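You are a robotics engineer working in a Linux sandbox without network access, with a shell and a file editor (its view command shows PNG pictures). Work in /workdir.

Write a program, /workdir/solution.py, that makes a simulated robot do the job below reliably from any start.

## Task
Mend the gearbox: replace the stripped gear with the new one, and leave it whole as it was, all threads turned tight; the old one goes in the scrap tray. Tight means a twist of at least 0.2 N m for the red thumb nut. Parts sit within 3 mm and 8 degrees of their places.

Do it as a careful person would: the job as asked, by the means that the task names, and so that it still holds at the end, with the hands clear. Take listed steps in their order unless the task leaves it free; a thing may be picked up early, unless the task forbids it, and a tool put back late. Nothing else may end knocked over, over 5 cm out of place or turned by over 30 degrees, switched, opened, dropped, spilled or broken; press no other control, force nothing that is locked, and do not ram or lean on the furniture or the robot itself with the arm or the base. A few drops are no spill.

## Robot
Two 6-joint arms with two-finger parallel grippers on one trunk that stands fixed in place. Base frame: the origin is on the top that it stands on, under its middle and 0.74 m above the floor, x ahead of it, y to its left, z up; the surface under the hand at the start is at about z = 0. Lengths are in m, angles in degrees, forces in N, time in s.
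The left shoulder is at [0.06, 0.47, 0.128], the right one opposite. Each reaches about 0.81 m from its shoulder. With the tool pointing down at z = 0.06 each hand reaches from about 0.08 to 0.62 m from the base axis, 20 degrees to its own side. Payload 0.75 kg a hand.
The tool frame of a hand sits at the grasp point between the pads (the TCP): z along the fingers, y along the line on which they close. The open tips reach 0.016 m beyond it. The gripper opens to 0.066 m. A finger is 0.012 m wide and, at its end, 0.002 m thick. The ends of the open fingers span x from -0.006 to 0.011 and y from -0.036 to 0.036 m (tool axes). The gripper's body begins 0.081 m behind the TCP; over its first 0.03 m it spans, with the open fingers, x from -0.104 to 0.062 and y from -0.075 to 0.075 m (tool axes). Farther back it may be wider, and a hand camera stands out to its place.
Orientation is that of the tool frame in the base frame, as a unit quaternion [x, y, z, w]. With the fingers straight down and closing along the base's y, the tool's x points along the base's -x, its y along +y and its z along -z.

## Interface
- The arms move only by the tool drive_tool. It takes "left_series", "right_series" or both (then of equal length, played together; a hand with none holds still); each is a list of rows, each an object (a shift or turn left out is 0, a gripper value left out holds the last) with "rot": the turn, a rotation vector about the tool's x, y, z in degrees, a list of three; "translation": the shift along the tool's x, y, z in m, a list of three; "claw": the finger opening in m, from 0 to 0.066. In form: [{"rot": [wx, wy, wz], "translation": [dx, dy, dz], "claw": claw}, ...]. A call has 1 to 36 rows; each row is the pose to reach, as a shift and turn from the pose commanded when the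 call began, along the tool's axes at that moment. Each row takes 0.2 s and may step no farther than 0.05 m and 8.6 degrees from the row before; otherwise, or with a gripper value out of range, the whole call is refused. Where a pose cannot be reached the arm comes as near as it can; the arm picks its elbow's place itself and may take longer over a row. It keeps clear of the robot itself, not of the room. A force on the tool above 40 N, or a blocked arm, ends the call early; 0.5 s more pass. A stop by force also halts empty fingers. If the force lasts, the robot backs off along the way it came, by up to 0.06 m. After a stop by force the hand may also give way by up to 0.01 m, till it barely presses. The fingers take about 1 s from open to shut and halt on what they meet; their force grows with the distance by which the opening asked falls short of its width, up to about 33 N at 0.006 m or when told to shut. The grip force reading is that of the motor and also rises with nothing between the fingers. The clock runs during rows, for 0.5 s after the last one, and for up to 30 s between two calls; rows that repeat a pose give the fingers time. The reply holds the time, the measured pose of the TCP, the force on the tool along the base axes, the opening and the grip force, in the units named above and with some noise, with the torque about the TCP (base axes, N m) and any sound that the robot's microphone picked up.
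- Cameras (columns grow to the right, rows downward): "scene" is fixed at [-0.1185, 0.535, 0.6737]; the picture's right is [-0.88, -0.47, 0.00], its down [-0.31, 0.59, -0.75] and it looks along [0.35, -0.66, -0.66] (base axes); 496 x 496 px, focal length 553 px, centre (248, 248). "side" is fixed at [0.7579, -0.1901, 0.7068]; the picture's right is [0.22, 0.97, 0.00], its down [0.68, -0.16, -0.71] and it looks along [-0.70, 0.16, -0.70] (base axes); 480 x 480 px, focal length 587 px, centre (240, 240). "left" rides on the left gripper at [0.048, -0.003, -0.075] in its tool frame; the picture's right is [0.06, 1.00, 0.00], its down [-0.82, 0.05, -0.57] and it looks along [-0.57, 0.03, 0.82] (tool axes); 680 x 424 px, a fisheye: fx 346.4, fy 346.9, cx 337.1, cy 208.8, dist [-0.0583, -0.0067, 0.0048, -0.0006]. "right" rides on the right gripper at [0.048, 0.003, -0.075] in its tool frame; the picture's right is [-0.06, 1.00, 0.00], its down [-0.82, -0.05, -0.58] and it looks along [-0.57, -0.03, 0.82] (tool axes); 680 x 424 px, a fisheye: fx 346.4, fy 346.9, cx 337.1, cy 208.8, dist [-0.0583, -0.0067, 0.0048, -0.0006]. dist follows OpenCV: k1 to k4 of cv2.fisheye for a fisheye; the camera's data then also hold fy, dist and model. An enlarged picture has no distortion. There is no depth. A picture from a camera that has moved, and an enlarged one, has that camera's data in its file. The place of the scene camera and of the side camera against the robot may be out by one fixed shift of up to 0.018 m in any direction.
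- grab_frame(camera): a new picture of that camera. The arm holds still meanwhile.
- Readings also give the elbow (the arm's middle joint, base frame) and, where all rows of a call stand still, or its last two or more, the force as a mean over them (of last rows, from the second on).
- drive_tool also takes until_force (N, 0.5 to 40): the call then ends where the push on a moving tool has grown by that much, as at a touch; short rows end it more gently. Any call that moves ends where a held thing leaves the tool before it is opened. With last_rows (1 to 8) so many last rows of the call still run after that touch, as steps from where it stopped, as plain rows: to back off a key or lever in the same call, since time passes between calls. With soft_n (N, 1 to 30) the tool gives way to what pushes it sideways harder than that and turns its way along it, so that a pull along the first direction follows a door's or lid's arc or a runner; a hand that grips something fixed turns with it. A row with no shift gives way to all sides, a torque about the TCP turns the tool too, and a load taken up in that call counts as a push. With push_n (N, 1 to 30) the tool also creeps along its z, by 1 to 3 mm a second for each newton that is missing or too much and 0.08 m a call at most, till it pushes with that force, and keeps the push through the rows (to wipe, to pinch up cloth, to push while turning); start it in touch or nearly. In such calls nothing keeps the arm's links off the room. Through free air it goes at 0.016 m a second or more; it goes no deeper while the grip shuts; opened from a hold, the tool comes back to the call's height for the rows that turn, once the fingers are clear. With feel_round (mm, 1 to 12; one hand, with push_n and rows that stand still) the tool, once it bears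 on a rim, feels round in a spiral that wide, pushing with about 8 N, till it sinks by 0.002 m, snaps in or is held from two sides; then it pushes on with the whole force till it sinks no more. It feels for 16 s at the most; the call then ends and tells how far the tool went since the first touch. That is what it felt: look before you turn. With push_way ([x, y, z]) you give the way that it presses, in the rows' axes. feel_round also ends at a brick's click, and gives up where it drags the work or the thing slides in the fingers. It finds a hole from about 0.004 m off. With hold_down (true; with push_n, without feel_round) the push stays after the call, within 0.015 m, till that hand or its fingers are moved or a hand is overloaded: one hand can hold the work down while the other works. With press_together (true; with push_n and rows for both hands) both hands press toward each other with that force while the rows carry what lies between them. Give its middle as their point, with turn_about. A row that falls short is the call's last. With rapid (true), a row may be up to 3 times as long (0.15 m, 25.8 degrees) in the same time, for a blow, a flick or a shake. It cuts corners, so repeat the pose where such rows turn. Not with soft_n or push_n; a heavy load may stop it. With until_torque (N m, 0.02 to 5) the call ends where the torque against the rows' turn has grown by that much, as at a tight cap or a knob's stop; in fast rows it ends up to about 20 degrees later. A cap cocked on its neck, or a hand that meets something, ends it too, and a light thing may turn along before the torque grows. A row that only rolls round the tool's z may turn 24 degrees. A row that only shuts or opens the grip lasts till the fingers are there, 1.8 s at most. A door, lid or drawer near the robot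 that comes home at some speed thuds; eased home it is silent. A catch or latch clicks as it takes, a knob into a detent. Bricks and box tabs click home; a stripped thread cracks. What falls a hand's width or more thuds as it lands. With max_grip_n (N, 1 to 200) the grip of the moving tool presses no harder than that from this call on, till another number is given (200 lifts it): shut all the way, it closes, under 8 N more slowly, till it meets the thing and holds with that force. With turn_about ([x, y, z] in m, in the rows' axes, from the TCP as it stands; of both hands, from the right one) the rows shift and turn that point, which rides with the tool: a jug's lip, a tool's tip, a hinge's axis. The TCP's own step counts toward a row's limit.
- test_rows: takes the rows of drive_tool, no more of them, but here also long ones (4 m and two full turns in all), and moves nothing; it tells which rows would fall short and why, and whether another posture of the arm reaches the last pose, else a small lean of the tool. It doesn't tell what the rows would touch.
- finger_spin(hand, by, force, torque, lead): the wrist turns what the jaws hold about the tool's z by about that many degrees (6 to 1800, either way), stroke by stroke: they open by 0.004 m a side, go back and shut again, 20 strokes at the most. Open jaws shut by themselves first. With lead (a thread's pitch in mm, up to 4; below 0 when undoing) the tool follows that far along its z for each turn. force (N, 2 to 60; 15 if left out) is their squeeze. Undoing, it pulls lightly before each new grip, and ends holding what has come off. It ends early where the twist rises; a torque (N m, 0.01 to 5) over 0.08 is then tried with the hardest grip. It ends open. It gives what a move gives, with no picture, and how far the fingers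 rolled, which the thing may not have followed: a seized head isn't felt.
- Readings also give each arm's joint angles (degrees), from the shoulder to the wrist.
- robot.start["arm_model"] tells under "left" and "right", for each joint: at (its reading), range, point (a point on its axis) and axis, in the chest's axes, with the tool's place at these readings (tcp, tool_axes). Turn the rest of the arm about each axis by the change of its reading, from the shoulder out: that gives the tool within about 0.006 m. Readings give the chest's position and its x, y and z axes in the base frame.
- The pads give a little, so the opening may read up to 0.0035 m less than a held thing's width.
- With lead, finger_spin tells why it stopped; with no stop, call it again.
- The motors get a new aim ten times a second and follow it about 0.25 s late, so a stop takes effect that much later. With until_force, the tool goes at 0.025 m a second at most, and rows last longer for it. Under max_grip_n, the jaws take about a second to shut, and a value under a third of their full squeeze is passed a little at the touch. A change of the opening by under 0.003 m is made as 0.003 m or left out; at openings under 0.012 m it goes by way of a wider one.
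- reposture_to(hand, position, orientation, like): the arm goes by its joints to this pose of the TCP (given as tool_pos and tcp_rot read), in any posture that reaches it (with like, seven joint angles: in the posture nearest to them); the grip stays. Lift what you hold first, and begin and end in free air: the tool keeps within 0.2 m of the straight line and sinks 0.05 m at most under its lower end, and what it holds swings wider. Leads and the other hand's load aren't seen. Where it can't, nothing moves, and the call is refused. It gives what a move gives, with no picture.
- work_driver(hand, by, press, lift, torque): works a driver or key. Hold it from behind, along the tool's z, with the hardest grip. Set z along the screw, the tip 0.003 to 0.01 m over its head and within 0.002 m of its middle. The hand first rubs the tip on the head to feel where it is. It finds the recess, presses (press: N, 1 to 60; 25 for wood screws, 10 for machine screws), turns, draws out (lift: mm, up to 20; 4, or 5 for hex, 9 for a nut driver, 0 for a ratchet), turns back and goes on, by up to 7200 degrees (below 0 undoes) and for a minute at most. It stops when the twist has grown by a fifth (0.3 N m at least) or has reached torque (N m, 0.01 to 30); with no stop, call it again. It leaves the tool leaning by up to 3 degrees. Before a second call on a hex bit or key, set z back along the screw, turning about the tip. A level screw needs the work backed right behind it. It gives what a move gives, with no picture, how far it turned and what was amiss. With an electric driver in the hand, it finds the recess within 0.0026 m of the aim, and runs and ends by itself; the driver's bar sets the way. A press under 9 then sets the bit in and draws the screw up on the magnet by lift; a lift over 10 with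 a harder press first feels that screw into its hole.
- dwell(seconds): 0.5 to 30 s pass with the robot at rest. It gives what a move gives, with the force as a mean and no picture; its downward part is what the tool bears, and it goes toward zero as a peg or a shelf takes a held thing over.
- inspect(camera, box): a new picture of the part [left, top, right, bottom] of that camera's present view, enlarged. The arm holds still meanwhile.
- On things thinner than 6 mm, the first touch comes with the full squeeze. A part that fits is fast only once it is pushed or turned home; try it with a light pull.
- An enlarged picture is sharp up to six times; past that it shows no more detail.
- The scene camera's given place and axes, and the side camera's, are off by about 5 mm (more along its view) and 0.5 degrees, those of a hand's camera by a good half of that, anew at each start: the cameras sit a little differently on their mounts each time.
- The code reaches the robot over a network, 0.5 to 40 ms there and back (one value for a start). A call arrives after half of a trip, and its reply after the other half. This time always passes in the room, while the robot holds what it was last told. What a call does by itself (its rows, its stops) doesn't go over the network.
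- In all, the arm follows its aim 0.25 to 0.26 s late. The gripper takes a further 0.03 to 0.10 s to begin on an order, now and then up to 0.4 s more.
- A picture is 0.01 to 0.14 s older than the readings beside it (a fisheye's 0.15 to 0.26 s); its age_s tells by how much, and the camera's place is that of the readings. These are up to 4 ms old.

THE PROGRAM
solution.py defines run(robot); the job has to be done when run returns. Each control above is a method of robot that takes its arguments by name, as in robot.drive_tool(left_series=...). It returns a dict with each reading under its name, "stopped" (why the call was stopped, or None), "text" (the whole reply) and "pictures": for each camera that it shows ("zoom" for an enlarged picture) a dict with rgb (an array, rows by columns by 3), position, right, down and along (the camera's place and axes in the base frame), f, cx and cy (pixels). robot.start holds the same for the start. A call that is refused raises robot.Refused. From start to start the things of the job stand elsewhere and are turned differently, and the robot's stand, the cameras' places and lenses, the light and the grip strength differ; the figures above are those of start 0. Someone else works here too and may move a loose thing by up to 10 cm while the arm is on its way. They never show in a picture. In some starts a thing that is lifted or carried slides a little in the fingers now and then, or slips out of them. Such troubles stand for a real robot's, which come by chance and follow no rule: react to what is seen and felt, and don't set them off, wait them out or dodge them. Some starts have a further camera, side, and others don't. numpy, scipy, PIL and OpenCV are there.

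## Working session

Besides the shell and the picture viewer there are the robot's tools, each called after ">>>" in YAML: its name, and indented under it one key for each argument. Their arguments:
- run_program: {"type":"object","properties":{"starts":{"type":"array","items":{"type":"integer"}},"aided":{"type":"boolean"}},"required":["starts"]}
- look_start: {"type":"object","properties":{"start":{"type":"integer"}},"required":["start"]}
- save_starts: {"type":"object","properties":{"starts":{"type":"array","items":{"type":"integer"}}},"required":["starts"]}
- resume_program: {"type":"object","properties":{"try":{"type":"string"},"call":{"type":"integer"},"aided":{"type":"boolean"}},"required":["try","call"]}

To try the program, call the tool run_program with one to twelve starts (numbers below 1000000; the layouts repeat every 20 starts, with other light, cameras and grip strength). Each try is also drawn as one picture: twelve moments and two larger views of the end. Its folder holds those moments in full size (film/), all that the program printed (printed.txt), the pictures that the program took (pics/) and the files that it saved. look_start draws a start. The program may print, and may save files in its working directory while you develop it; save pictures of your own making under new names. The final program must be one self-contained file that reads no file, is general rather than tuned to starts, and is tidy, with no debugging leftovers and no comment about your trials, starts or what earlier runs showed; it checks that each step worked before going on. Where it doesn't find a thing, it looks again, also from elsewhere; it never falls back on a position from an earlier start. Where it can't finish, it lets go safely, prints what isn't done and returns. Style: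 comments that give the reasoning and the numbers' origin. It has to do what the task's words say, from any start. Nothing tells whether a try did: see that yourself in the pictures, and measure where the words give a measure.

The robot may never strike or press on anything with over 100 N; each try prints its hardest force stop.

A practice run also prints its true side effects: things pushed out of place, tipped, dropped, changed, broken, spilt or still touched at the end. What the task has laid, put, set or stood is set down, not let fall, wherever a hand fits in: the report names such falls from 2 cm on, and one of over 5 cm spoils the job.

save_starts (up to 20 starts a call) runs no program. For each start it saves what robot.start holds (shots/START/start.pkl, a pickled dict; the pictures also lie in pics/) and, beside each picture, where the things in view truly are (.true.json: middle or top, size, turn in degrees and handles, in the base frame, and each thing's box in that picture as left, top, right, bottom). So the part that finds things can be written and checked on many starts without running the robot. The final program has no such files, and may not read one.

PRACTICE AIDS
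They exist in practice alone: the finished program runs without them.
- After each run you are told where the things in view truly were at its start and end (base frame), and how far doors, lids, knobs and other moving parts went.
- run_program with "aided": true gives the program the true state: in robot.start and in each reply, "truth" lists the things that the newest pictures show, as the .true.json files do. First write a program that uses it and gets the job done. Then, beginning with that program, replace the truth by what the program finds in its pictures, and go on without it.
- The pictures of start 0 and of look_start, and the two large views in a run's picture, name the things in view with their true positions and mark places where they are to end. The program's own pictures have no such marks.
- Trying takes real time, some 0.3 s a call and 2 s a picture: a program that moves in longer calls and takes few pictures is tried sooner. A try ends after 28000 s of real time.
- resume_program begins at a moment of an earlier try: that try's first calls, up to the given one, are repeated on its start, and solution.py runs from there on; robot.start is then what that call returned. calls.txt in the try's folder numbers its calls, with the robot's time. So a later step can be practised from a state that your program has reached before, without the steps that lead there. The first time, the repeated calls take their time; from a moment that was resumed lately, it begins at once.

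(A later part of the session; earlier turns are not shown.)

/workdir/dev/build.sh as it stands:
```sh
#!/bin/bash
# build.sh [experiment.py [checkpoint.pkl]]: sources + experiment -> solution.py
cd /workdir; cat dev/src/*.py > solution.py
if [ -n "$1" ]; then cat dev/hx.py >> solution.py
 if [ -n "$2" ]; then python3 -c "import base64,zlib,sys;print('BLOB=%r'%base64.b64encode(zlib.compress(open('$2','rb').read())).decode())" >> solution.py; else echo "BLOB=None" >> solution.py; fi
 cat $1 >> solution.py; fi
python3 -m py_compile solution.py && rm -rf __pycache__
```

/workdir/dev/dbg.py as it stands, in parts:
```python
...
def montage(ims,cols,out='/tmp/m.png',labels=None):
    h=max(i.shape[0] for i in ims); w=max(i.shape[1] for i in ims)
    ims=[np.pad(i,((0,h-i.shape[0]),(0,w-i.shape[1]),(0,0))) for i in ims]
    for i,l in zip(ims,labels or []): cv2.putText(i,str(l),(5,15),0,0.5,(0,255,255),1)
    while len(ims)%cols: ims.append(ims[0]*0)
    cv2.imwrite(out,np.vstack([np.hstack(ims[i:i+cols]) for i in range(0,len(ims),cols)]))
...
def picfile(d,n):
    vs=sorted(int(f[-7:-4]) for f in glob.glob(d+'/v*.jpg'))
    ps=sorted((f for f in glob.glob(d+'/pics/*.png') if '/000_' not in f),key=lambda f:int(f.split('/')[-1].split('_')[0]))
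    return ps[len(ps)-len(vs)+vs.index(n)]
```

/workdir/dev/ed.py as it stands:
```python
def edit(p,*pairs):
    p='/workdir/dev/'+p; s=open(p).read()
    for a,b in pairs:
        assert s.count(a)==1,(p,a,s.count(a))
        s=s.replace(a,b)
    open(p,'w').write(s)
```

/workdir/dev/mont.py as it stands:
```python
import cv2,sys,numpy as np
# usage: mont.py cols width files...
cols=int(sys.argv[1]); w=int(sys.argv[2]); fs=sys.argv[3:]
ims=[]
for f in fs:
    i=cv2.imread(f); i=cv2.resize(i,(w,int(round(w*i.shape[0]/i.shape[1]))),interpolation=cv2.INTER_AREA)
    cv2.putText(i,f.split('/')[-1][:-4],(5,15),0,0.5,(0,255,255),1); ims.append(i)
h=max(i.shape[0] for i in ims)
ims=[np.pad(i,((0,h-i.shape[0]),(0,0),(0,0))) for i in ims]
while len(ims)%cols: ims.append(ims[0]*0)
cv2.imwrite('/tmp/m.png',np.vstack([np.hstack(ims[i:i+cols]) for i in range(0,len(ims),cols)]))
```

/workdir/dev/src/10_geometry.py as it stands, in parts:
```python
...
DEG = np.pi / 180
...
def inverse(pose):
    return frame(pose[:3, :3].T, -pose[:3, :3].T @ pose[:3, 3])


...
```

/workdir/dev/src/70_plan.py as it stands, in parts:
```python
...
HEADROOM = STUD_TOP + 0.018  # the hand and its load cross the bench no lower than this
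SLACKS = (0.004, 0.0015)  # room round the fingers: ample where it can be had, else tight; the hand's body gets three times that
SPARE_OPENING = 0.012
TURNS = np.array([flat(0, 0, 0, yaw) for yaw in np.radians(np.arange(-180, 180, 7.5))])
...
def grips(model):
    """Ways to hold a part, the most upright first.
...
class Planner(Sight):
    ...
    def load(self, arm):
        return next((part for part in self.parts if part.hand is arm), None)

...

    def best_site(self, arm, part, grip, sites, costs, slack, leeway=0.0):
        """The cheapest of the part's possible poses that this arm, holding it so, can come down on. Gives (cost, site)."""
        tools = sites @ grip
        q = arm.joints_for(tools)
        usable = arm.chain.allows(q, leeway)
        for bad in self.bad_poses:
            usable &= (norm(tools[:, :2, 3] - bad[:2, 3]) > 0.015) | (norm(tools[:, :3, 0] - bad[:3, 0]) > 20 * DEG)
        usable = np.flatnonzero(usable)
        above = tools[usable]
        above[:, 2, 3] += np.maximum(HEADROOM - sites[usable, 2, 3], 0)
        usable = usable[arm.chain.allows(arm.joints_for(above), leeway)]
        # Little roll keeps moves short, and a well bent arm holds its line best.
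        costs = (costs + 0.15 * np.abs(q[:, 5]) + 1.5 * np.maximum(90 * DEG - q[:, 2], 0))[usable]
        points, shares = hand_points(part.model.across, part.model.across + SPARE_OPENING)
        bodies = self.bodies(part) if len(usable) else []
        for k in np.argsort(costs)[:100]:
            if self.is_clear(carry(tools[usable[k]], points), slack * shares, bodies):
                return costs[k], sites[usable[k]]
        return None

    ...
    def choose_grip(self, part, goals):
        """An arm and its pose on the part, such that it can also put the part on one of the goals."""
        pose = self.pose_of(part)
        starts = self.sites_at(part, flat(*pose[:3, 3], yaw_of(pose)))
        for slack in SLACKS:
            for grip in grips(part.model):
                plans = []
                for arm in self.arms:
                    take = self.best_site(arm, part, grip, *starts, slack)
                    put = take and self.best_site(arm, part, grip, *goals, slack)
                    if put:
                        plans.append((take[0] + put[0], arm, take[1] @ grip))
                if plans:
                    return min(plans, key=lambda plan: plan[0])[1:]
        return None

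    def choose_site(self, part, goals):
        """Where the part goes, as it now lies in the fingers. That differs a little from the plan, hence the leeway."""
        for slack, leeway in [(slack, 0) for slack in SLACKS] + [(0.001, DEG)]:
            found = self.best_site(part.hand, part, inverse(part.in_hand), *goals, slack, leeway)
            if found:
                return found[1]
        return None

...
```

```bash
cd /workdir; for d in $(grep -l "slipped out" runs/03*/log.txt); do echo == $d; grep -v "  v[0-9]\|twist" $d | grep -B5 -A7 "slipped out" | cut -c1-150; done; python3 - <<'E'
import json
for s in range(20):
    T=json.load(open(f'shots/{s}/pics/000_scene.true.json'))['things']
    g=lambda n:[t for t in T if t['name']==n]
    b=g('bearing bridge'); print(s,[(t['name'][:6],(t.get('centre') or t.get('top'))[:2],t['yaw']) for n in ('bearing bridge','new gear','scrap tray','leaflet') for t in g(n)])
E
```

```text
== runs/030_start28/log.txt
[323 824]    part middle gear 0.8 [ 0.1  0.7 -1. ] z 30.0
[323 824] CK 09 call 323 t 824.5
[323 824] take output gear None
[327 832]    part output gear 0.97 [-1.3 -0.1 -0.3] z -0.2
[332 839] put_on output gear right
[333 841] TROUBLE the output gear slipped out of the fingers
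[333 841] search output gear None
[338 847] take output gear None
[341 852]    part output gear 0.97 [ 1.7 -0.9 -0.3] z -0.3
[344 856] put_on output gear right
[348 865]    load output gear 0.92 [ 0.4 -0.4  0.1] tilt 0.9 w 19.0
[350 869]    caught -10.6 [-0.2  0.1  2.3] True
[352 873]    lowered 0.1 [ 0.2  0.1 14.4]
== runs/033_start26/log.txt
[293 604]       on pin [-0.6  0.6  0.1]
[293 604] CK 09 call 293 t 603.5
[293 604] take output gear None
[297 609]    part output gear 0.98 [-0.  -1.   0.4] z 1.7
[302 616] put_on output gear right
[303 618] TROUBLE the output gear slipped out of the fingers
[303 618] search output gear None
[308 625] take output gear None
[311 631]    part output gear 0.96 [0.7 1.  1.3] z 1.3
[314 636] put_on output gear right
[318 642]    load output gear 0.92 [-0.  -0.6 -0.1] tilt 0.1 w 17.9 1
[322 648]    caught -10.3 [-0.4  0.2  2.5] True
[325 654]    lowered -0.3 [-0.7 -5.1  7.9]
== runs/033_start38/log.txt
[180 403] CK 04 call 180 t 402.7
[180 403] take output gear None
[184 412]    part output gear 0.85 [-0.2 -0.2  0.1] z 42.1
[184 412]       on pin [-0.1 -0.1 -0.3]
[189 422] set_down output gear right
[191 426] TROUBLE the output gear slipped out of the fingers
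[191 426] search output gear None
[195 432] take output gear None
[195 432] TROUBLE no hand can take the output gear
[195 432] take output gear None
[195 432] TROUBLE no hand can take the output gear
[195 432] take output gear None
[195 432] TROUBLE no hand can take the output gear
0 [('bearin', [0.25, -0.05], -90.0), ('new ge', [0.281, -0.282], -120.0), ('scrap ', [0.233, 0.209], -72.0), ('scrap ', [0.233, 0.209], -72.0), ('leafle', [0.47, -0.124], -86.0)]
1 [('bearin', [0.15, 0.05], -90.0), ('new ge', [0.083, -0.117], 14.0), ('scrap ', [0.093, 0.277], -73.0), ('scrap ', [0.093, 0.277], -73.0)]
2 [('bearin', [0.2, -0.05], -90.0), ('new ge', [0.307, -0.239], 139.0), ('scrap ', [0.209, 0.219], -57.0), ('scrap ', [0.209, 0.219], -57.0), ('leafle', [0.464, -0.039], -90.0)]
3 [('bearin', [0.25, 0.05], -90.0), ('new ge', [0.249, -0.145], -93.0), ('scrap ', [0.27, 0.26], -105.0), ('scrap ', [0.27, 0.26], -105.0), ('leafle', [0.487, 0.028], -93.0)]
4 [('bearin', [0.3, 0.0], -90.0), ('new ge', [0.295, -0.184], -100.0), ('scrap ', [0.324, 0.216], -68.0), ('scrap ', [0.324, 0.216], -68.0), ('leafle', [0.561, 0.115], -91.0)]
5 [('bearin', [0.25, -0.05], -90.0), ('new ge', [0.292, -0.244], 29.0), ('scrap ', [0.261, 0.246], -73.0), ('scrap ', [0.261, 0.246], -73.0), ('leafle', [0.494, -0.003], -88.0)]
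6 [('bearin', [0.2, 0.0], -90.0), ('new ge', [0.249, -0.255], -145.0), ('scrap ', [0.21, 0.286], -79.0), ('scrap ', [0.21, 0.286], -79.0), ('leafle', [0.453, -0.069], -86.0)]
7 [('bearin', [0.15, -0.05], -90.0), ('new ge', [0.088, -0.306], 105.0), ('scrap ', [0.131, 0.163], -76.0), ('scrap ', [0.131, 0.163], -76.0), ('leafle', [0.375, -0.102], -85.0)]
8 [('bearin', [0.15, -0.05], -90.0), ('new ge', [0.032, -0.095], -27.0), ('scrap ', [0.159, 0.248], -125.0), ('scrap ', [0.159, 0.248], -125.0), ('leafle', [0.377, -0.105], -90.0)]
9 [('bearin', [0.2, -0.1], -90.0), ('new ge', [0.186, -0.323], 93.0), ('scrap ', [0.175, 0.174], -93.0), ('scrap ', [0.175, 0.174], -93.0), ('leafle', [0.451, -0.12], -94.0)]
10 [('bearin', [0.35, -0.05], -90.0), ('new ge', [0.391, -0.213], 148.0), ('scrap ', [0.306, 0.227], -72.0), ('scrap ', [0.306, 0.227], -72.0), ('leafle', [0.605, -0.066], -90.0)]
11 [('bearin', [0.15, -0.05], -90.0), ('new ge', [0.183, -0.276], -41.0), ('scrap ', [0.094, 0.231], -59.0), ('scrap ', [0.094, 0.231], -59.0), ('leafle', [0.386, 0.005], -93.0)]
12 [('bearin', [0.1, -0.1], -90.0), ('new ge', [0.12, -0.255], 164.0), ('scrap ', [0.182, 0.135], -96.0), ('leafle', [0.36, -0.117], -91.0)]
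13 [('bearin', [0.35, -0.05], -90.0), ('new ge', [0.326, -0.234], -116.0), ('scrap ', [0.276, 0.212], -87.0), ('scrap ', [0.276, 0.212], -87.0), ('leafle', [0.583, 0.023], -89.0)]
14 [('bearin', [0.15, -0.05], -90.0), ('new ge', [0.215, -0.277], 58.0), ('scrap ', [0.161, 0.251], -84.0), ('scrap ', [0.161, 0.251], -84.0), ('leafle', [0.403, -0.063], -88.0)]
15 [('bearin', [0.3, 0.05], -90.0), ('new ge', [0.326, -0.243], 85.0), ('scrap ', [0.218, 0.332], -59.0), ('scrap ', [0.218, 0.332], -59.0), ('leafle', [0.531, 0.028], -91.0)]
16 [('bearin', [0.25, 0.0], -90.0), ('new ge', [0.135, -0.064], 120.0), ('scrap ', [0.258, 0.302], -73.0), ('scrap ', [0.258, 0.302], -73.0), ('leafle', [0.515, -0.076], -90.0)]
17 [('bearin', [0.2, 0.0], -90.0), ('new ge', [0.311, -0.231], -19.0), ('scrap ', [0.231, 0.303], -93.0), ('scrap ', [0.231, 0.303], -93.0), ('leafle', [0.46, 0.076], -91.0)]
18 [('bearin', [0.25, 0.0], -90.0), ('new ge', [0.211, -0.153], 7.0), ('scrap ', [0.276, 0.252], -63.0), ('scrap ', [0.276, 0.252], -63.0), ('leafle', [0.509, 0.016], -92.0)]
19 [('bearin', [0.2, -0.1], -90.0), ('new ge', [0.229, -0.307], -119.0), ('scrap ', [0.246, 0.138], -97.0), ('scrap ', [0.246, 0.138], -97.0), ('leafle', [0.447, -0.171], -93.0)]
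```

```bash
cd /workdir; ls runs/033_start38/v*.jpg | tr '\n' ' '; python3 dev/mont.py 2 800 runs/033_start38/v195.jpg runs/033_start38/v184.jpg runs/033_start38/v028.jpg runs/033_start38/v025.jpg
```

```text
runs/033_start38/v004.jpg runs/033_start38/v007.jpg runs/033_start38/v010.jpg runs/033_start38/v014.jpg runs/033_start38/v017.jpg runs/033_start38/v020.jpg runs/033_start38/v024.jpg runs/033_start38/v027.jpg runs/033_start38/v030.jpg runs/033_start38/v034.jpg runs/033_start38/v037.jpg runs/033_start38/v040.jpg runs/033_start38/v044.jpg runs/033_start38/v081.jpg runs/033_start38/v084.jpg runs/033_start38/v093.jpg runs/033_start38/v100.jpg runs/033_start38/v105.jpg runs/033_start38/v141.jpg runs/033_start38/v144.jpg runs/033_start38/v153.jpg runs/033_start38/v160.jpg runs/033_start38/v164.jpg runs/033_start38/v173.jpg runs/033_start38/v180.jpg runs/033_start38/v184.jpg runs/033_start38/v195.jpg [ WARN:0@0.019] global loadsave.cpp:275 findDecoder imread_('runs/033_start38/v028.jpg'): can't open/read file: check file path/integrity
Traceback (most recent call last):
  File "/workdir/dev/mont.py", line 6, in <module>
    i=cv2.imread(f); i=cv2.resize(i,(w,int(round(w*i.shape[0]/i.shape[1]))),interpolation=cv2.INTER_AREA)
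                                                   ^^^^^^^
AttributeError: 'NoneType' object has no attribute 'shape'
```

View /tmp/m.png

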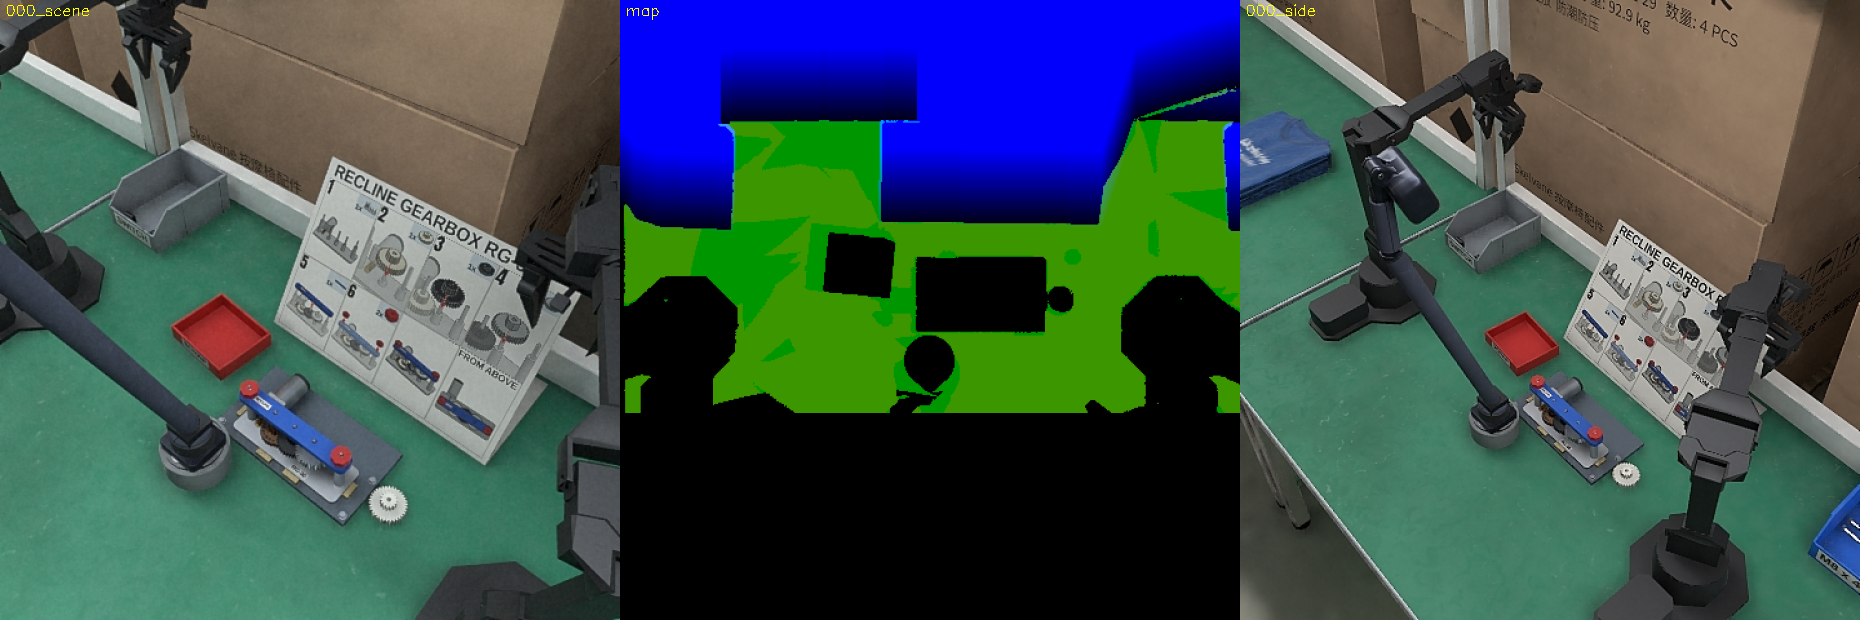

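```bash
cd /workdir; python3 dev/mont.py 2 760 runs/033_start38/v195.jpg runs/033_start38/v027.jpg
```

```text
(no output)
```

View /tmp/m.png

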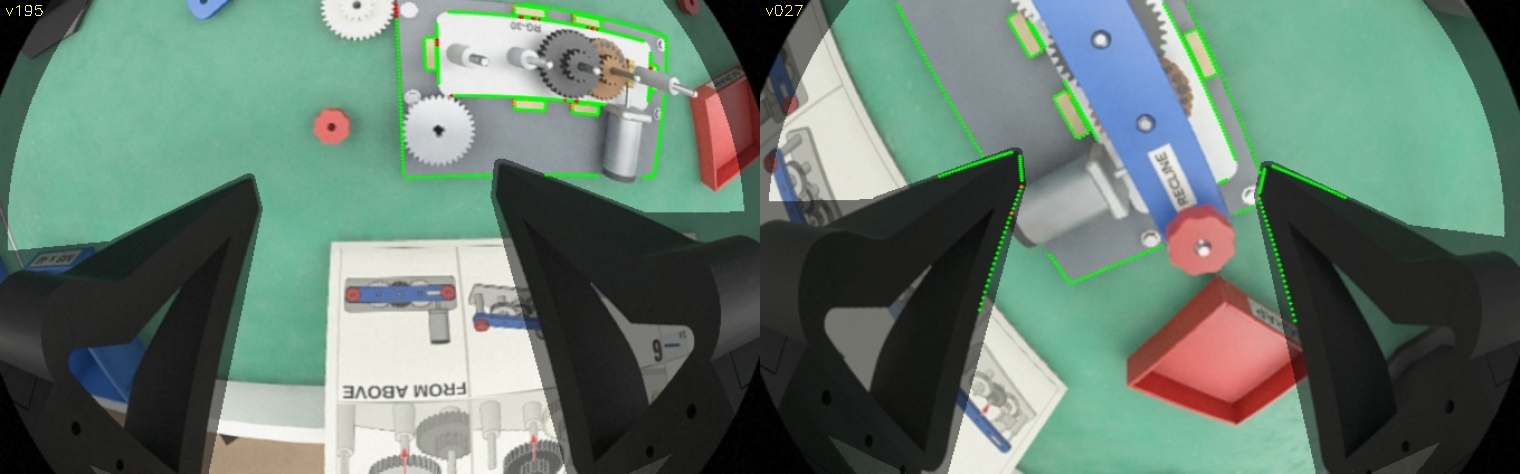

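```bash
cd /workdir; cat > /tmp/a.py <<'E'
exec(open('/workdir/dev/dbg.py').read())
f=picfile('runs/033_start38',195); print(f)
im=cv2.imread(f)
a=cv2.resize(im[60:180,340:460],None,fx=5,fy=5,interpolation=cv2.INTER_CUBIC)
ims=[a]
for d,n in (('runs/033_start26',308),('runs/030_start28',338)):
    ims.append(cv2.resize(cv2.imread(picfile(d,n))[0:240,220:460],None,fx=2.5,fy=2.5,interpolation=cv2.INTER_CUBIC))
montage(ims,3)
E
python3 /tmp/a.py; ls runs/033_start38/ | grep -v "^v"; grep -il "output gear" runs/033_start38/* 2>/dev/null
```

```text
runs/033_start38/pics/232_right.png
calls.txt
ck_01.pkl
ck_02.pkl
ck_03.pkl
ck_04.pkl
ck_end.pkl
film
film.png
log.txt
map.png
moves.pkl
pics
printed.txt
solution.py
runs/033_start38/ck_01.pkl
runs/033_start38/ck_02.pkl
runs/033_start38/ck_03.pkl
runs/033_start38/ck_04.pkl
runs/033_start38/ck_end.pkl
runs/033_start38/log.txt
runs/033_start38/printed.txt
runs/033_start38/solution.py
```

View /tmp/m.png

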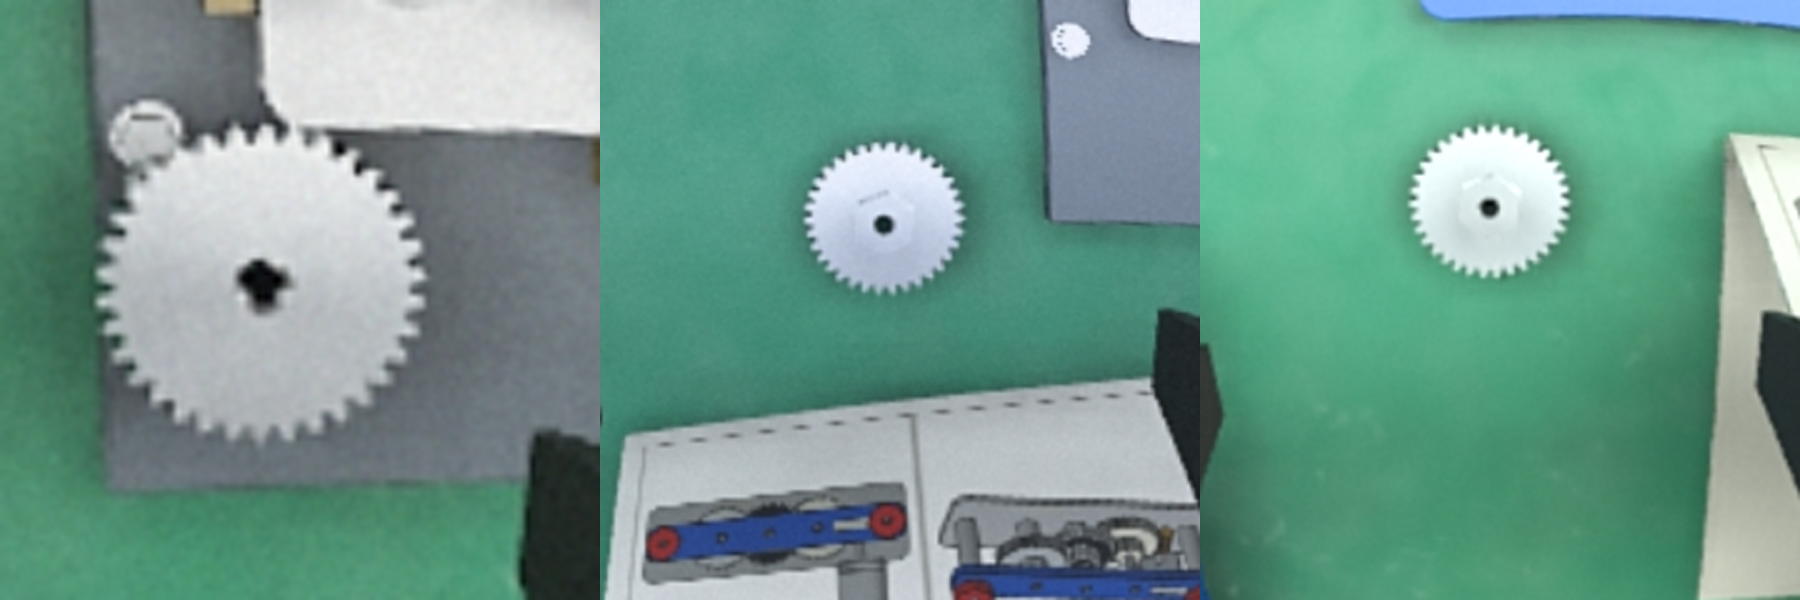

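```bash
cd /workdir; cat > /tmp/e.py <<'E'
def run(robot):
    r=robot.grab_frame(camera='right')
    for t in r['truth']:
        if 'gear' in t['name']: print(t)
    robot.inspect(camera='right',box=[340,60,460,180])
E
cp /tmp/e.py solution.py
```

```text
(no output)
```

>>> resume_program:
  try: "runs/033_start38"
  call: 195
  aided: true

```text
start 38: the program ran to its end; ended at 432 s after 2 calls; force stops 0; side effects: none; picture: runs/034_start38/film.png
truly, at the start (base frame, m): new gear middle [0.211, -0.153, 0.011], turned 7.0 degrees; middle gear middle [0.25, -0.002, 0.042], turned -90.0 degrees; output gear middle [0.25, -0.038, 0.053], turned -90.0 degrees; bearing bridge middle [0.25, 0.0, 0.07], turned -90.0 degrees; red thumb nut middle [0.25, 0.084, 0.081], turned -90.0 degrees; red thumb nut middle [0.25, -0.084, 0.081], turned -90.0 degrees; stripped gear middle [0.25, 0.034, 0.031], turned -90.0 degrees; scrap tray top [0.276, 0.252, 0.004], turned -63.0 degrees; scrap tray middle [0.276, 0.252, 0.015], turned -63.0 degrees; leaflet middle [0.509, 0.016, 0.133], turned -92.0 degrees; gearbox case middle [0.281, 0.0, 0.05], turned -90.0 degrees; limit switch middle [0.425, 0.51, 0.013], turned -93.0 degrees; parts bin middle [0.5, 0.55, 0.043], turned -92.0 degrees; limit switch middle [0.428, 0.595, 0.013], turned -90.0 degrees
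truly, at the end (base frame, m): new gear middle [0.211, -0.153, 0.011], turned 7.0 degrees; middle gear middle [0.25, -0.003, 0.042], turned -90.0 degrees; output gear middle [0.305, -0.101, 0.019], turned -144.0 degrees; bearing bridge middle [0.142, -0.199, 0.005], turned -60.0 degrees; red thumb nut middle [0.159, 0.161, 0.008], turned -96.0 degrees; red thumb nut middle [0.302, -0.178, 0.008], turned -125.0 degrees; stripped gear middle [0.25, 0.033, 0.031], turned -90.0 degrees; scrap tray top [0.276, 0.252, 0.004], turned -63.0 degrees; gearbox case middle [0.281, 0.0, 0.05], turned -90.0 degrees; leaflet middle [0.509, 0.016, 0.133], turned -92.0 degrees; limit switch middle [0.425, 0.51, 0.013], turned -93.0 degrees; scrap tray middle [0.276, 0.252, 0.015], turned -63.0 degrees; limit switch middle [0.428, 0.595, 0.013], turned -90.0 degrees; parts bin middle [0.5, 0.55, 0.043], turned -92.0 degrees
{'name': 'new gear', 'centre': [0.211, -0.153, 0.011], 'size': [0.05, 0.05, 0.022], 'yaw': 7.0, 'tilt': 0, 'foot_top_z': [0.0, 0.022]}
{'name': 'middle gear', 'centre': [0.25, -0.003, 0.042], 'size': [0.05, 0.05, 0.022], 'yaw': -90.0, 'tilt': 0, 'foot_top_z': [0.031, 0.053]}
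{'name': 'output gear', 'centre': [0.305, -0.101, 0.019], 'size': [0.05, 0.05, 0.022], 'yaw': -144.0, 'tilt': 180, 'foot_top_z': [0.008, 0.03]}
{'name': 'stripped gear', 'centre': [0.25, 0.033, 0.031], 'size': [0.05, 0.05, 0.022], 'yaw': -90.0, 'tilt': 0, 'foot_top_z': [0.02, 0.042]}
{'name': 'gearbox case', 'centre': [0.281, 0.0, 0.05], 'size': [0.196, 0.126, 0.084], 'yaw': -90.0, 'tilt': 0, 'foot_top_z': [0.008, 0.092]}
```

```bash
cd /workdir/dev; python3 - <<'E'
exec(open('/workdir/dev/ed.py').read())
edit('src/70_plan.py',
("""SLACKS = (0.004, 0.0015)  # room round the fingers: ample where it can be had, else tight; the hand's body gets three times that
""","""# Margins, from ample to the least that will do: the room round the fingers (the hand's
# body gets three times that), and the leeway by which a joint may pass its planned limit.
MARGINS = (0.004, 0.0), (0.0015, 0.0), (0.0015, 1.0 * DEG), (0.001, 1.7 * DEG)
"""),
("""    def best_site(self, arm, part, grip, sites, costs, slack, leeway=0.0):""","""    def best_site(self, arm, part, grip, sites, costs, slack, leeway):"""),
("""        for slack in SLACKS:
            for grip in grips(part.model):""","""        for margin in MARGINS[:-1]:
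            for grip in grips(part.model):"""),
("*starts, slack)","*starts, *margin)"),
("""grip, *goals, slack)""","""grip, *goals, *margin)"""),
("""That differs a little from the plan, hence the leeway.\"\"\"
        for slack, leeway in [(slack, 0) for slack in SLACKS] + [(0.001, DEG)]:
            found = self.best_site(part.hand, part, inverse(part.in_hand), *goals, slack, leeway)""","""That differs a little from the plan, hence one more margin.\"\"\"
        for margin in MARGINS:
            found = self.best_site(part.hand, part, inverse(part.in_hand), *goals, *margin)"""),
)
E
cd /workdir; ls runs/03[013]*/ck_01.pkl > /tmp/l; (head -12 /tmp/l | xargs python3 dev/plan.py > /tmp/p1 &  tail -n +13 /tmp/l | xargs python3 dev/plan.py > /tmp/p2; wait); cat /tmp/p1 /tmp/p2
```

```text
030_start21 Sr15/120 firr8 Sl0/180 secl0 bril6 outl3 midl5 strl18 newr20 midl5 outl2 bril5 firr7 secl0
030_start22 Sl0/180 firl0 Sr0/180 secr0(2s) brir0 outr0 midr0 strl0 newr0 midr0 outr0 brir0 firl0 secr0
030_start23 Sl0/180 firl0 Sr0/180 secr0 bril0 outr0 midl0 strl0 newr7 midl0 outr0 bril0 firl0 secr0
030_start24 Sl0/180 firl0 Sr0/180 secr0(2s) bril0 outr0 midl0(2s) strl0 newr2 midr0 outr0 bril0 firl0 secr0
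030_start27 Sl10/90 firl7 Sr0/180 secr0 brir10 outr2 midr7(2s) strl20 newr20 midr7 outr2 brir10 firl7 secr0
030_start28 Sl10/105 firl7(2s) Sr2/135 secr2 brir15 outr5 midr10 strl20 newr43 midr10 outr5 brir15 firl7 secr2
031_start21 Sl0/180 firl0(2s) Sr15/120 secr7 bril6 outl7 midl5 strl2 newl35 midl5 outl7 bril5 firl0 secr7
031_start27 Sl10/90 firl7(2s) Sr0/180 secr0 brir10 outr2 midr7 strl20 newr20 midr7 outr2 brir10 firl7 secr0
031_start29 Sr0/180 firl0 Sr0/180 secr0 brir0 outr0 midr0 strl0 newr2 midr0 outr0 brir0 firl0 secr0
031_start30 Sl0/180 firl0 Sr0/180 secr0 brir0 outr0 midr0 strl3 newr0 midr0 outr0 brir0 firl0 secr0
031_start31 Sl15/98 firl10 Sr5/150 secr2 brir15 outr5 midr10 strl20 newr20 midr10 outr5 brir15 firl10 secr2
031_start32 Sr27/75 firl22 Sr15/98 secr10 brir35 outr13 midr22(2s) strr20 newr20 midr22 outr13 brir35 firl22 secr10
031_start35 Sl0/180 firl0 Sr0/180 secr0 bril0 outl0 midl0 strl0 newr15 midl0 outl0 bril0 firl0 secr0
031_start36 Sl0/180 firl0(2s) Sr0/180 secr0 brir0 outr0 midl0 strl0 newr7 midl0 outr0 brir0 firl0 secr0
033_start20 Sl0/180 firl0 Sr0/180 secr0 brir0 outr0 midr0 strl0 newr0 midr0 outr0 brir0 firl0 secr0
033_start25 Sl0/180 firl0 Sr0/180 secr0 brir0 outr0 midr0 strl0 newr0 midr0 outr0 brir0 firl0 secr0
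033_start26 Sl0/180 firl0 Sr0/180 secr0 bril0 outr0 midl0 strl0 newr0 midl0 outr0 bril0 firl0 secr0
033_start32 Sr27/75 firl22 Sr15/98 secr10 brir35 outr13 midr22(2s) strr20 newr20 midr22 outr13 brir35 firl22 secr10
033_start33 Sl0/180 firl0 Sr0/180 secr0 brir0 outr0(2s) midr0 strl5 newr0 midr0 outr0 brir0 firl0 secr0
033_start34 Sl10/120 firl5 Sr0/180 secr0 brir10 outr2 midr7 strl13 newr20 midr7 outr2 brir10 firl5 secr0
033_start37 Sl0/180 firl0 Sr0/180 secr0 brir0 outr0 midl0 strl0 newr0 midl0 outr0 brir0 firl0 secr0
033_start38 Sl0/180 firl0 Sr0/180 secr0 brir0 outr0 midr0 strl0 newr0 midr0 outr0 brir0 firl0 secr0
033_start39 Sr0/180 firl0 Sr0/180 secr0 brir0 outr0 midr5 strl0 newr0 midr5 outr0 brir0 firl0 secr0
033_start41 Sl0/180 firl0 Sr15/120 secr7 bril6 outl7 midl5 strl2 newl38 midl5 outl7 bril5 firl0 secr7
```

```bash
cd /workdir; dev/build.sh /workdir/dev/full.py; grep -c "def run" solution.py
```

```text
2
```

>>> run_program:
  starts: [52,58,42,43,47,48,51,54]

```text
start 52: the program ran to its end; ended at 1525 s after 617 calls; force stops 3, the hardest at 49 N; side effects: none; picture: runs/035_start52/film.png
truly, at the start (base frame, m): new gear middle [0.12, -0.255, 0.011], turned 164.0 degrees; middle gear middle [0.1, -0.102, 0.042], turned -90.0 degrees; output gear middle [0.1, -0.138, 0.053], turned -90.0 degrees; bearing bridge middle [0.1, -0.1, 0.07], turned -90.0 degrees; red thumb nut middle [0.1, -0.016, 0.081], turned -90.0 degrees; red thumb nut middle [0.1, -0.184, 0.081], turned -90.0 degrees; stripped gear middle [0.1, -0.066, 0.031], turned -90.0 degrees; scrap tray top [0.182, 0.135, 0.004], turned -96.0 degrees; parts bin middle [0.35, 0.45, 0.043], turned -92.0 degrees; limit switch middle [0.421, 0.406, 0.013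], turned -89.0 degrees; limit switch middle [0.334, 0.41, 0.013], turned -94.0 degrees; limit switch middle [0.277, 0.495, 0.013], turned -90.0 degrees; limit switch middle [0.275, 0.41, 0.013], turned -93.0 degrees; leaflet middle [0.36, -0.117, 0.133], turned -91.0 degrees; parts bin middle [0.35, -0.65, 0.043], turned -88.0 degrees; hex bolt middle [0.319, -0.68, 0.009], turned -87.0 degrees
truly, at the end (base frame, m): new gear middle [0.1, -0.066, 0.031], turned 163.0 degrees; middle gear middle [0.1, -0.102, 0.042], turned 174.0 degrees; output gear middle [0.1, -0.138, 0.053], turned -114.0 degrees; bearing bridge middle [0.1, -0.1, 0.069], turned -90.0 degrees; red thumb nut middle [0.101, -0.016, 0.081], turned -117.0 degrees; red thumb nut middle [0.099, -0.184, 0.081], turned -117.0 degrees; stripped gear middle [0.184, 0.135, 0.015], turned 179.0 degrees; scrap tray top [0.182, 0.135, 0.004], turned -96.0 degrees; limit switch middle [0.277, 0.495, 0.013], turned -90.0 degrees; parts bin middle [0.35, 0.45, 0.043], turned -92.0 degrees; limit switch middle [0.334, 0.41, 0.013], turned -94.0 degrees; limit switch middle [0.421, 0.406, 0.013], turned -89.0 degrees; parts bin middle [0.35, -0.65, 0.043], turned -88.0 degrees; hex bolt middle [0.319, -0.68, 0.009], turned -87.0 degrees; leaflet middle [0.36, -0.117, 0.133], turned -91.0 degrees; scrap tray middle [0.182, 0.135, 0.015], turned -96.0 degrees
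[234] TROUBLE the right hand was stopped by force
[241] TROUBLE the right hand was stopped by force
[251] TROUBLE the right hand was stopped by force
[350] TROUBLE the middle gear is not where it was
DONE
cpu 75

start 58: the program ran to its end; ended at 1005 s after 500 calls; force stops 0; side effects: none; picture: runs/035_start58/film.png
truly, at the start (base frame, m): new gear middle [0.211, -0.153, 0.011], turned 7.0 degrees; middle gear middle [0.25, -0.002, 0.042], turned -90.0 degrees; output gear middle [0.25, -0.038, 0.053], turned -90.0 degrees; bearing bridge middle [0.25, 0.0, 0.07], turned -90.0 degrees; red thumb nut middle [0.25, 0.084, 0.081], turned -90.0 degrees; red thumb nut middle [0.25, -0.084, 0.081], turned -90.0 degrees; stripped gear middle [0.25, 0.034, 0.031], turned -90.0 degrees; scrap tray top [0.276, 0.252, 0.004], turned -63.0 degrees; gearbox case middle [0.281, 0.0, 0.05], turned -90.0 degrees; scrap tray middle [0.276, 0.252, 0.015], turned -63.0 degrees; leaflet middle [0.509, 0.016, 0.133], turned -92.0 degrees
truly, at the end (base frame, m): new gear middle [0.25, 0.034, 0.031], turned 13.0 degrees; middle gear middle [0.25, -0.002, 0.042], turned -98.0 degrees; output gear middle [0.25, -0.038, 0.053], turned -106.0 degrees; bearing bridge middle [0.25, 0.001, 0.069], turned -90.0 degrees; red thumb nut middle [0.25, 0.084, 0.081], turned -134.0 degrees; red thumb nut middle [0.25, -0.084, 0.081], turned -169.0 degrees; stripped gear middle [0.275, 0.251, 0.015], turned -76.0 degrees; scrap tray top [0.276, 0.252, 0.004], turned -63.0 degrees; scrap tray middle [0.276, 0.252, 0.015], turned -63.0 degrees; hex bolt middle [0.487, -0.517, 0.009], turned -90.0 degrees; parts bin middle [0.5, -0.55, 0.043], turned -88.0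 degrees; hex bolt middle [0.51, -0.516, 0.009], turned -86.0 degrees; parts bin middle [0.5, 0.55, 0.043], turned -92.0 degrees; hex bolt middle [0.576, -0.514, 0.009], turned -89.0 degrees
[214] TROUBLE the fingers do not get down round the middle gear
DONE
cpu 50

start 42: the program ran to its end; ended at 987 s after 494 calls; force stops 0; side effects: none; picture: runs/035_start42/film.png
truly, at the start (base frame, m): new gear middle [0.307, -0.239, 0.011], turned 139.0 degrees; middle gear middle [0.2, -0.052, 0.042], turned -90.0 degrees; output gear middle [0.2, -0.088, 0.053], turned -90.0 degrees; bearing bridge middle [0.2, -0.05, 0.07], turned -90.0 degrees; red thumb nut middle [0.2, 0.034, 0.081], turned -90.0 degrees; red thumb nut middle [0.2, -0.134, 0.081], turned -90.0 degrees; stripped gear middle [0.2, -0.016, 0.031], turned -90.0 degrees; scrap tray top [0.209, 0.219, 0.004], turned -57.0 degrees; leaflet middle [0.464, -0.039, 0.133], turned -90.0 degrees; gearbox case middle [0.231, -0.05, 0.05], turned -90.0 degrees; scrap tray middle [0.209, 0.219, 0.015], turned -57.0 degrees
truly, at the end (base frame, m): new gear middle [0.2, -0.016, 0.031], turned 172.0 degrees; middle gear middle [0.2, -0.052, 0.042], turned -77.0 degrees; output gear middle [0.2, -0.088, 0.053], turned -91.0 degrees; bearing bridge middle [0.2, -0.049, 0.069], turned -90.0 degrees; red thumb nut middle [0.201, 0.034, 0.081], turned 171.0 degrees; red thumb nut middle [0.199, -0.134, 0.081], turned -127.0 degrees; stripped gear middle [0.209, 0.218, 0.015], turned -65.0 degrees; scrap tray top [0.209, 0.219, 0.004], turned -57.0 degrees; limit switch middle [0.378, 0.545, 0.013], turned -90.0 degrees; parts bin middle [0.45, 0.5, 0.043], turned -92.0 degrees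; scrap tray middle [0.209, 0.219, 0.015], turned -57.0 degrees; parts bin middle [0.45, -0.6, 0.043], turned -88.0 degrees; hex bolt middle [0.419, -0.63, 0.009], turned -87.0 degrees
[262] TROUBLE the new gear is not where it was
DONE
cpu 49

start 43: the program ran to its end; ended at 1017 s after 504 calls; force stops 0; side effects: none; picture: runs/035_start43/film.png
truly, at the start (base frame, m): new gear middle [0.249, -0.145, 0.011], turned -93.0 degrees; middle gear middle [0.25, 0.048, 0.042], turned -90.0 degrees; output gear middle [0.25, 0.012, 0.053], turned -90.0 degrees; bearing bridge middle [0.25, 0.05, 0.07], turned -90.0 degrees; red thumb nut middle [0.25, 0.134, 0.081], turned -90.0 degrees; red thumb nut middle [0.25, -0.034, 0.081], turned -90.0 degrees; stripped gear middle [0.25, 0.084, 0.031], turned -90.0 degrees; scrap tray top [0.27, 0.26, 0.004], turned -105.0 degrees; gearbox case middle [0.281, 0.05, 0.05], turned -90.0 degrees; leaflet middle [0.487, 0.028, 0.133], turned -93.0 degrees; scrap tray middle [0.27, 0.26, 0.015], turned -105.0 degrees; limit switch middle [0.425, 0.56, 0.013], turned -93.0 degrees; parts bin middle [0.5, 0.6, 0.043], turned -92.0 degrees
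truly, at the end (base frame, m): new gear middle [0.25, 0.084, 0.031], turned 119.0 degrees; middle gear middle [0.25, 0.048, 0.042], turned -76.0 degrees; output gear middle [0.25, 0.012, 0.053], turned -166.0 degrees; bearing bridge middle [0.25, 0.049, 0.069], turned -91.0 degrees; red thumb nut middle [0.251, 0.134, 0.081], turned -105.0 degrees; red thumb nut middle [0.249, -0.034, 0.081], turned -131.0 degrees; stripped gear middle [0.271, 0.259, 0.015], turned -76.0 degrees; scrap tray top [0.27, 0.26, 0.004], turned -105.0 degrees; scrap tray middle [0.27, 0.26, 0.015], turned -105.0 degrees; hex bolt middle [0.469, -0.53, 0.009], turned -87.0 degrees; hex bolt middle [0.487, -0.467, 0.009], turned -90.0 degrees; parts bin middle [0.5, -0.5, 0.043], turned -88.0 degrees; hex bolt middle [0.51, -0.466, 0.009], turned -86.0 degrees; parts bin middle [0.5, 0.6, 0.043], turned -92.0 degrees; hex bolt middle [0.576, -0.464, 0.009], turned -89.0 degrees; gearbox case middle [0.281, 0.049, 0.05], turned -90.0 degrees
[317] TROUBLE the output gear is not where it was
DONE
cpu 53

start 47: the program ran to its end; ended at 1219 s after 528 calls; force stops 0; side effects: none; picture: runs/035_start47/film.png
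truly, at the start (base frame, m): new gear middle [0.088, -0.306, 0.011], turned 105.0 degrees; middle gear middle [0.15, -0.052, 0.042], turned -90.0 degrees; output gear middle [0.15, -0.088, 0.053], turned -90.0 degrees; bearing bridge middle [0.15, -0.05, 0.07], turned -90.0 degrees; red thumb nut middle [0.15, 0.034, 0.081], turned -90.0 degrees; red thumb nut middle [0.15, -0.134, 0.081], turned -90.0 degrees; stripped gear middle [0.15, -0.016, 0.031], turned -90.0 degrees; scrap tray top [0.131, 0.163, 0.004], turned -76.0 degrees; leaflet middle [0.375, -0.102, 0.133], turned -85.0 degrees; gearbox case middle [0.181, -0.05, 0.05], turned -90.0 degrees; scrap tray middle [0.131, 0.163, 0.015], turned -76.0 degrees; parts bin middle [0.4, -0.6, 0.043], turned -88.0 degrees; hex bolt middle [0.369, -0.63, 0.009], turned -87.0 degrees
truly, at the end (base frame, m): new gear middle [0.15, -0.016, 0.031], turned -36.0 degrees; middle gear middle [0.15, -0.052, 0.042], turned -84.0 degrees; output gear middle [0.15, -0.088, 0.053], turned -151.0 degrees; bearing bridge middle [0.15, -0.05, 0.069], turned -91.0 degrees; red thumb nut middle [0.151, 0.034, 0.081], turned -141.0 degrees; red thumb nut middle [0.149, -0.134, 0.081], turned -122.0 degrees; stripped gear middle [0.131, 0.162, 0.015], turned -165.0 degrees; scrap tray top [0.131, 0.163, 0.004], turned -76.0 degrees; limit switch middle [0.327, 0.545, 0.013], turned -90.0 degrees; parts bin middle [0.4, 0.5, 0.043], turned -92.0 degrees; parts bin middle [0.4, -0.6, 0.043], turned -88.0 degrees; hex bolt middle [0.369, -0.63, 0.009], turned -87.0 degrees; leaflet middle [0.375, -0.102, 0.133], turned -85.0 degrees; scrap tray middle [0.131, 0.163, 0.015], turned -76.0 degrees
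[320] TROUBLE the output gear is not where it was
DONE
cpu 45

start 48: the program ran to its end; ended at 1379 s after 540 calls; force stops 0; side effects: none; picture: runs/035_start48/film.png
truly, at the start (base frame, m): new gear middle [0.032, -0.095, 0.011], turned -27.0 degrees; middle gear middle [0.15, -0.052, 0.042], turned -90.0 degrees; output gear middle [0.15, -0.088, 0.053], turned -90.0 degrees; bearing bridge middle [0.15, -0.05, 0.07], turned -90.0 degrees; red thumb nut middle [0.15, 0.034, 0.081], turned -90.0 degrees; red thumb nut middle [0.15, -0.134, 0.081], turned -90.0 degrees; stripped gear middle [0.15, -0.016, 0.031], turned -90.0 degrees; scrap tray top [0.159, 0.248, 0.004], turned -125.0 degrees; leaflet middle [0.377, -0.105, 0.133], turned -90.0 degrees; gearbox case middle [0.181, -0.05, 0.05], turned -90.0 degrees; scrap tray middle [0.159, 0.248, 0.015], turned -125.0 degrees; parts bin middle [0.4, 0.5, 0.043], turned -92.0 degrees
truly, at the end (base frame, m): new gear middle [0.15, -0.016, 0.031], turned 10.0 degrees; middle gear middle [0.15, -0.052, 0.042], turned -99.0 degrees; output gear middle [0.15, -0.088, 0.053], turned -68.0 degrees; bearing bridge middle [0.15, -0.05, 0.069], turned -91.0 degrees; red thumb nut middle [0.151, 0.034, 0.081], turned -156.0 degrees; red thumb nut middle [0.149, -0.134, 0.081], turned -60.0 degrees; stripped gear middle [0.156, 0.245, 0.015], turned -167.0 degrees; scrap tray top [0.159, 0.248, 0.004], turned -125.0 degrees; limit switch middle [0.328, 0.545, 0.013], turned -90.0 degrees; parts bin middle [0.4, 0.5, 0.043], turned -92.0 degrees; hex bolt middle [0.387, -0.566, 0.009], turned -90.0 degrees; parts bin middle [0.4, -0.6, 0.043], turned -88.0 degrees; scrap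 tray middle [0.159, 0.248, 0.015], turned -125.0 degrees; hex bolt middle [0.369, -0.63, 0.009], turned -87.0 degrees; leaflet middle [0.377, -0.105, 0.133], turned -90.0 degrees
DONE
cpu 48

start 51: the program ran to its end; ended at 1444 s after 572 calls; force stops 0; side effects: none; picture: runs/035_start51/film.png
truly, at the start (base frame, m): new gear middle [0.183, -0.276, 0.011], turned -41.0 degrees; middle gear middle [0.15, -0.052, 0.042], turned -90.0 degrees; output gear middle [0.15, -0.088, 0.053], turned -90.0 degrees; bearing bridge middle [0.15, -0.05, 0.07], turned -90.0 degrees; red thumb nut middle [0.15, 0.034, 0.081], turned -90.0 degrees; red thumb nut middle [0.15, -0.134, 0.081], turned -90.0 degrees; stripped gear middle [0.15, -0.016, 0.031], turned -90.0 degrees; scrap tray top [0.094, 0.231, 0.004], turned -59.0 degrees; leaflet middle [0.386, 0.005, 0.133], turned -93.0 degrees; gearbox case middle [0.181, -0.05, 0.05], turned -90.0 degrees; scrap tray middle [0.094, 0.231, 0.015], turned -59.0 degrees
truly, at the end (base frame, m): new gear middle [0.151, -0.016, 0.031], turned -76.0 degrees; middle gear middle [0.15, -0.052, 0.042], turned -98.0 degrees; output gear middle [0.15, -0.088, 0.053], turned -106.0 degrees; bearing bridge middle [0.15, -0.05, 0.069], turned -91.0 degrees; red thumb nut middle [0.151, 0.034, 0.081], turned -91.0 degrees; red thumb nut middle [0.149, -0.134, 0.081], turned -84.0 degrees; stripped gear middle [0.093, 0.231, 0.015], turned -150.0 degrees; scrap tray top [0.094, 0.231, 0.004], turned -59.0 degrees; limit switch middle [0.328, 0.545, 0.013], turned -90.0 degrees; parts bin middle [0.4, 0.5, 0.043], turned -92.0 degrees; parts bin middle [0.4, -0.6, 0.043], turned -88.0 degrees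; hex bolt middle [0.369, -0.63, 0.009], turned -87.0 degrees; scrap tray middle [0.094, 0.231, 0.015], turned -59.0 degrees
[330] TROUBLE the new gear does not go on
[349] TROUBLE the new gear is not where it was
DONE
cpu 74

start 54: the program ran to its end; ended at 1187 s after 506 calls; force stops 0; side effects: none; picture: runs/035_start54/film.png
truly, at the start (base frame, m): new gear middle [0.215, -0.277, 0.011], turned 58.0 degrees; middle gear middle [0.15, -0.052, 0.042], turned -90.0 degrees; output gear middle [0.15, -0.088, 0.053], turned -90.0 degrees; bearing bridge middle [0.15, -0.05, 0.07], turned -90.0 degrees; red thumb nut middle [0.15, 0.034, 0.081], turned -90.0 degrees; red thumb nut middle [0.15, -0.134, 0.081], turned -90.0 degrees; stripped gear middle [0.15, -0.016, 0.031], turned -90.0 degrees; scrap tray top [0.161, 0.251, 0.004], turned -84.0 degrees; leaflet middle [0.403, -0.063, 0.133], turned -88.0 degrees; gearbox case middle [0.181, -0.05, 0.05], turned -90.0 degrees; scrap tray middle [0.161, 0.251, 0.015], turned -84.0 degrees; parts bin middle [0.4, -0.6, 0.043], turned -88.0 degrees
truly, at the end (base frame, m): new gear middle [0.15, -0.016, 0.031], turned -78.0 degrees; middle gear middle [0.15, -0.052, 0.042], turned -99.0 degrees; output gear middle [0.15, -0.088, 0.053], turned -12.0 degrees; bearing bridge middle [0.15, -0.05, 0.069], turned -91.0 degrees; red thumb nut middle [0.151, 0.034, 0.081], turned 100.0 degrees; red thumb nut middle [0.149, -0.134, 0.081], turned -122.0 degrees; stripped gear middle [0.159, 0.25, 0.015], turned 132.0 degrees; scrap tray top [0.161, 0.251, 0.004], turned -84.0 degrees; parts bin middle [0.4, 0.5, 0.043], turned -92.0 degrees; parts bin middle [0.4, -0.6, 0.043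], turned -88.0 degrees; scrap tray middle [0.161, 0.251, 0.015], turned -84.0 degrees; hex bolt middle [0.369, -0.63, 0.009], turned -87.0 degrees; leaflet middle [0.403, -0.063, 0.133], turned -88.0 degrees
DONE
cpu 48
```

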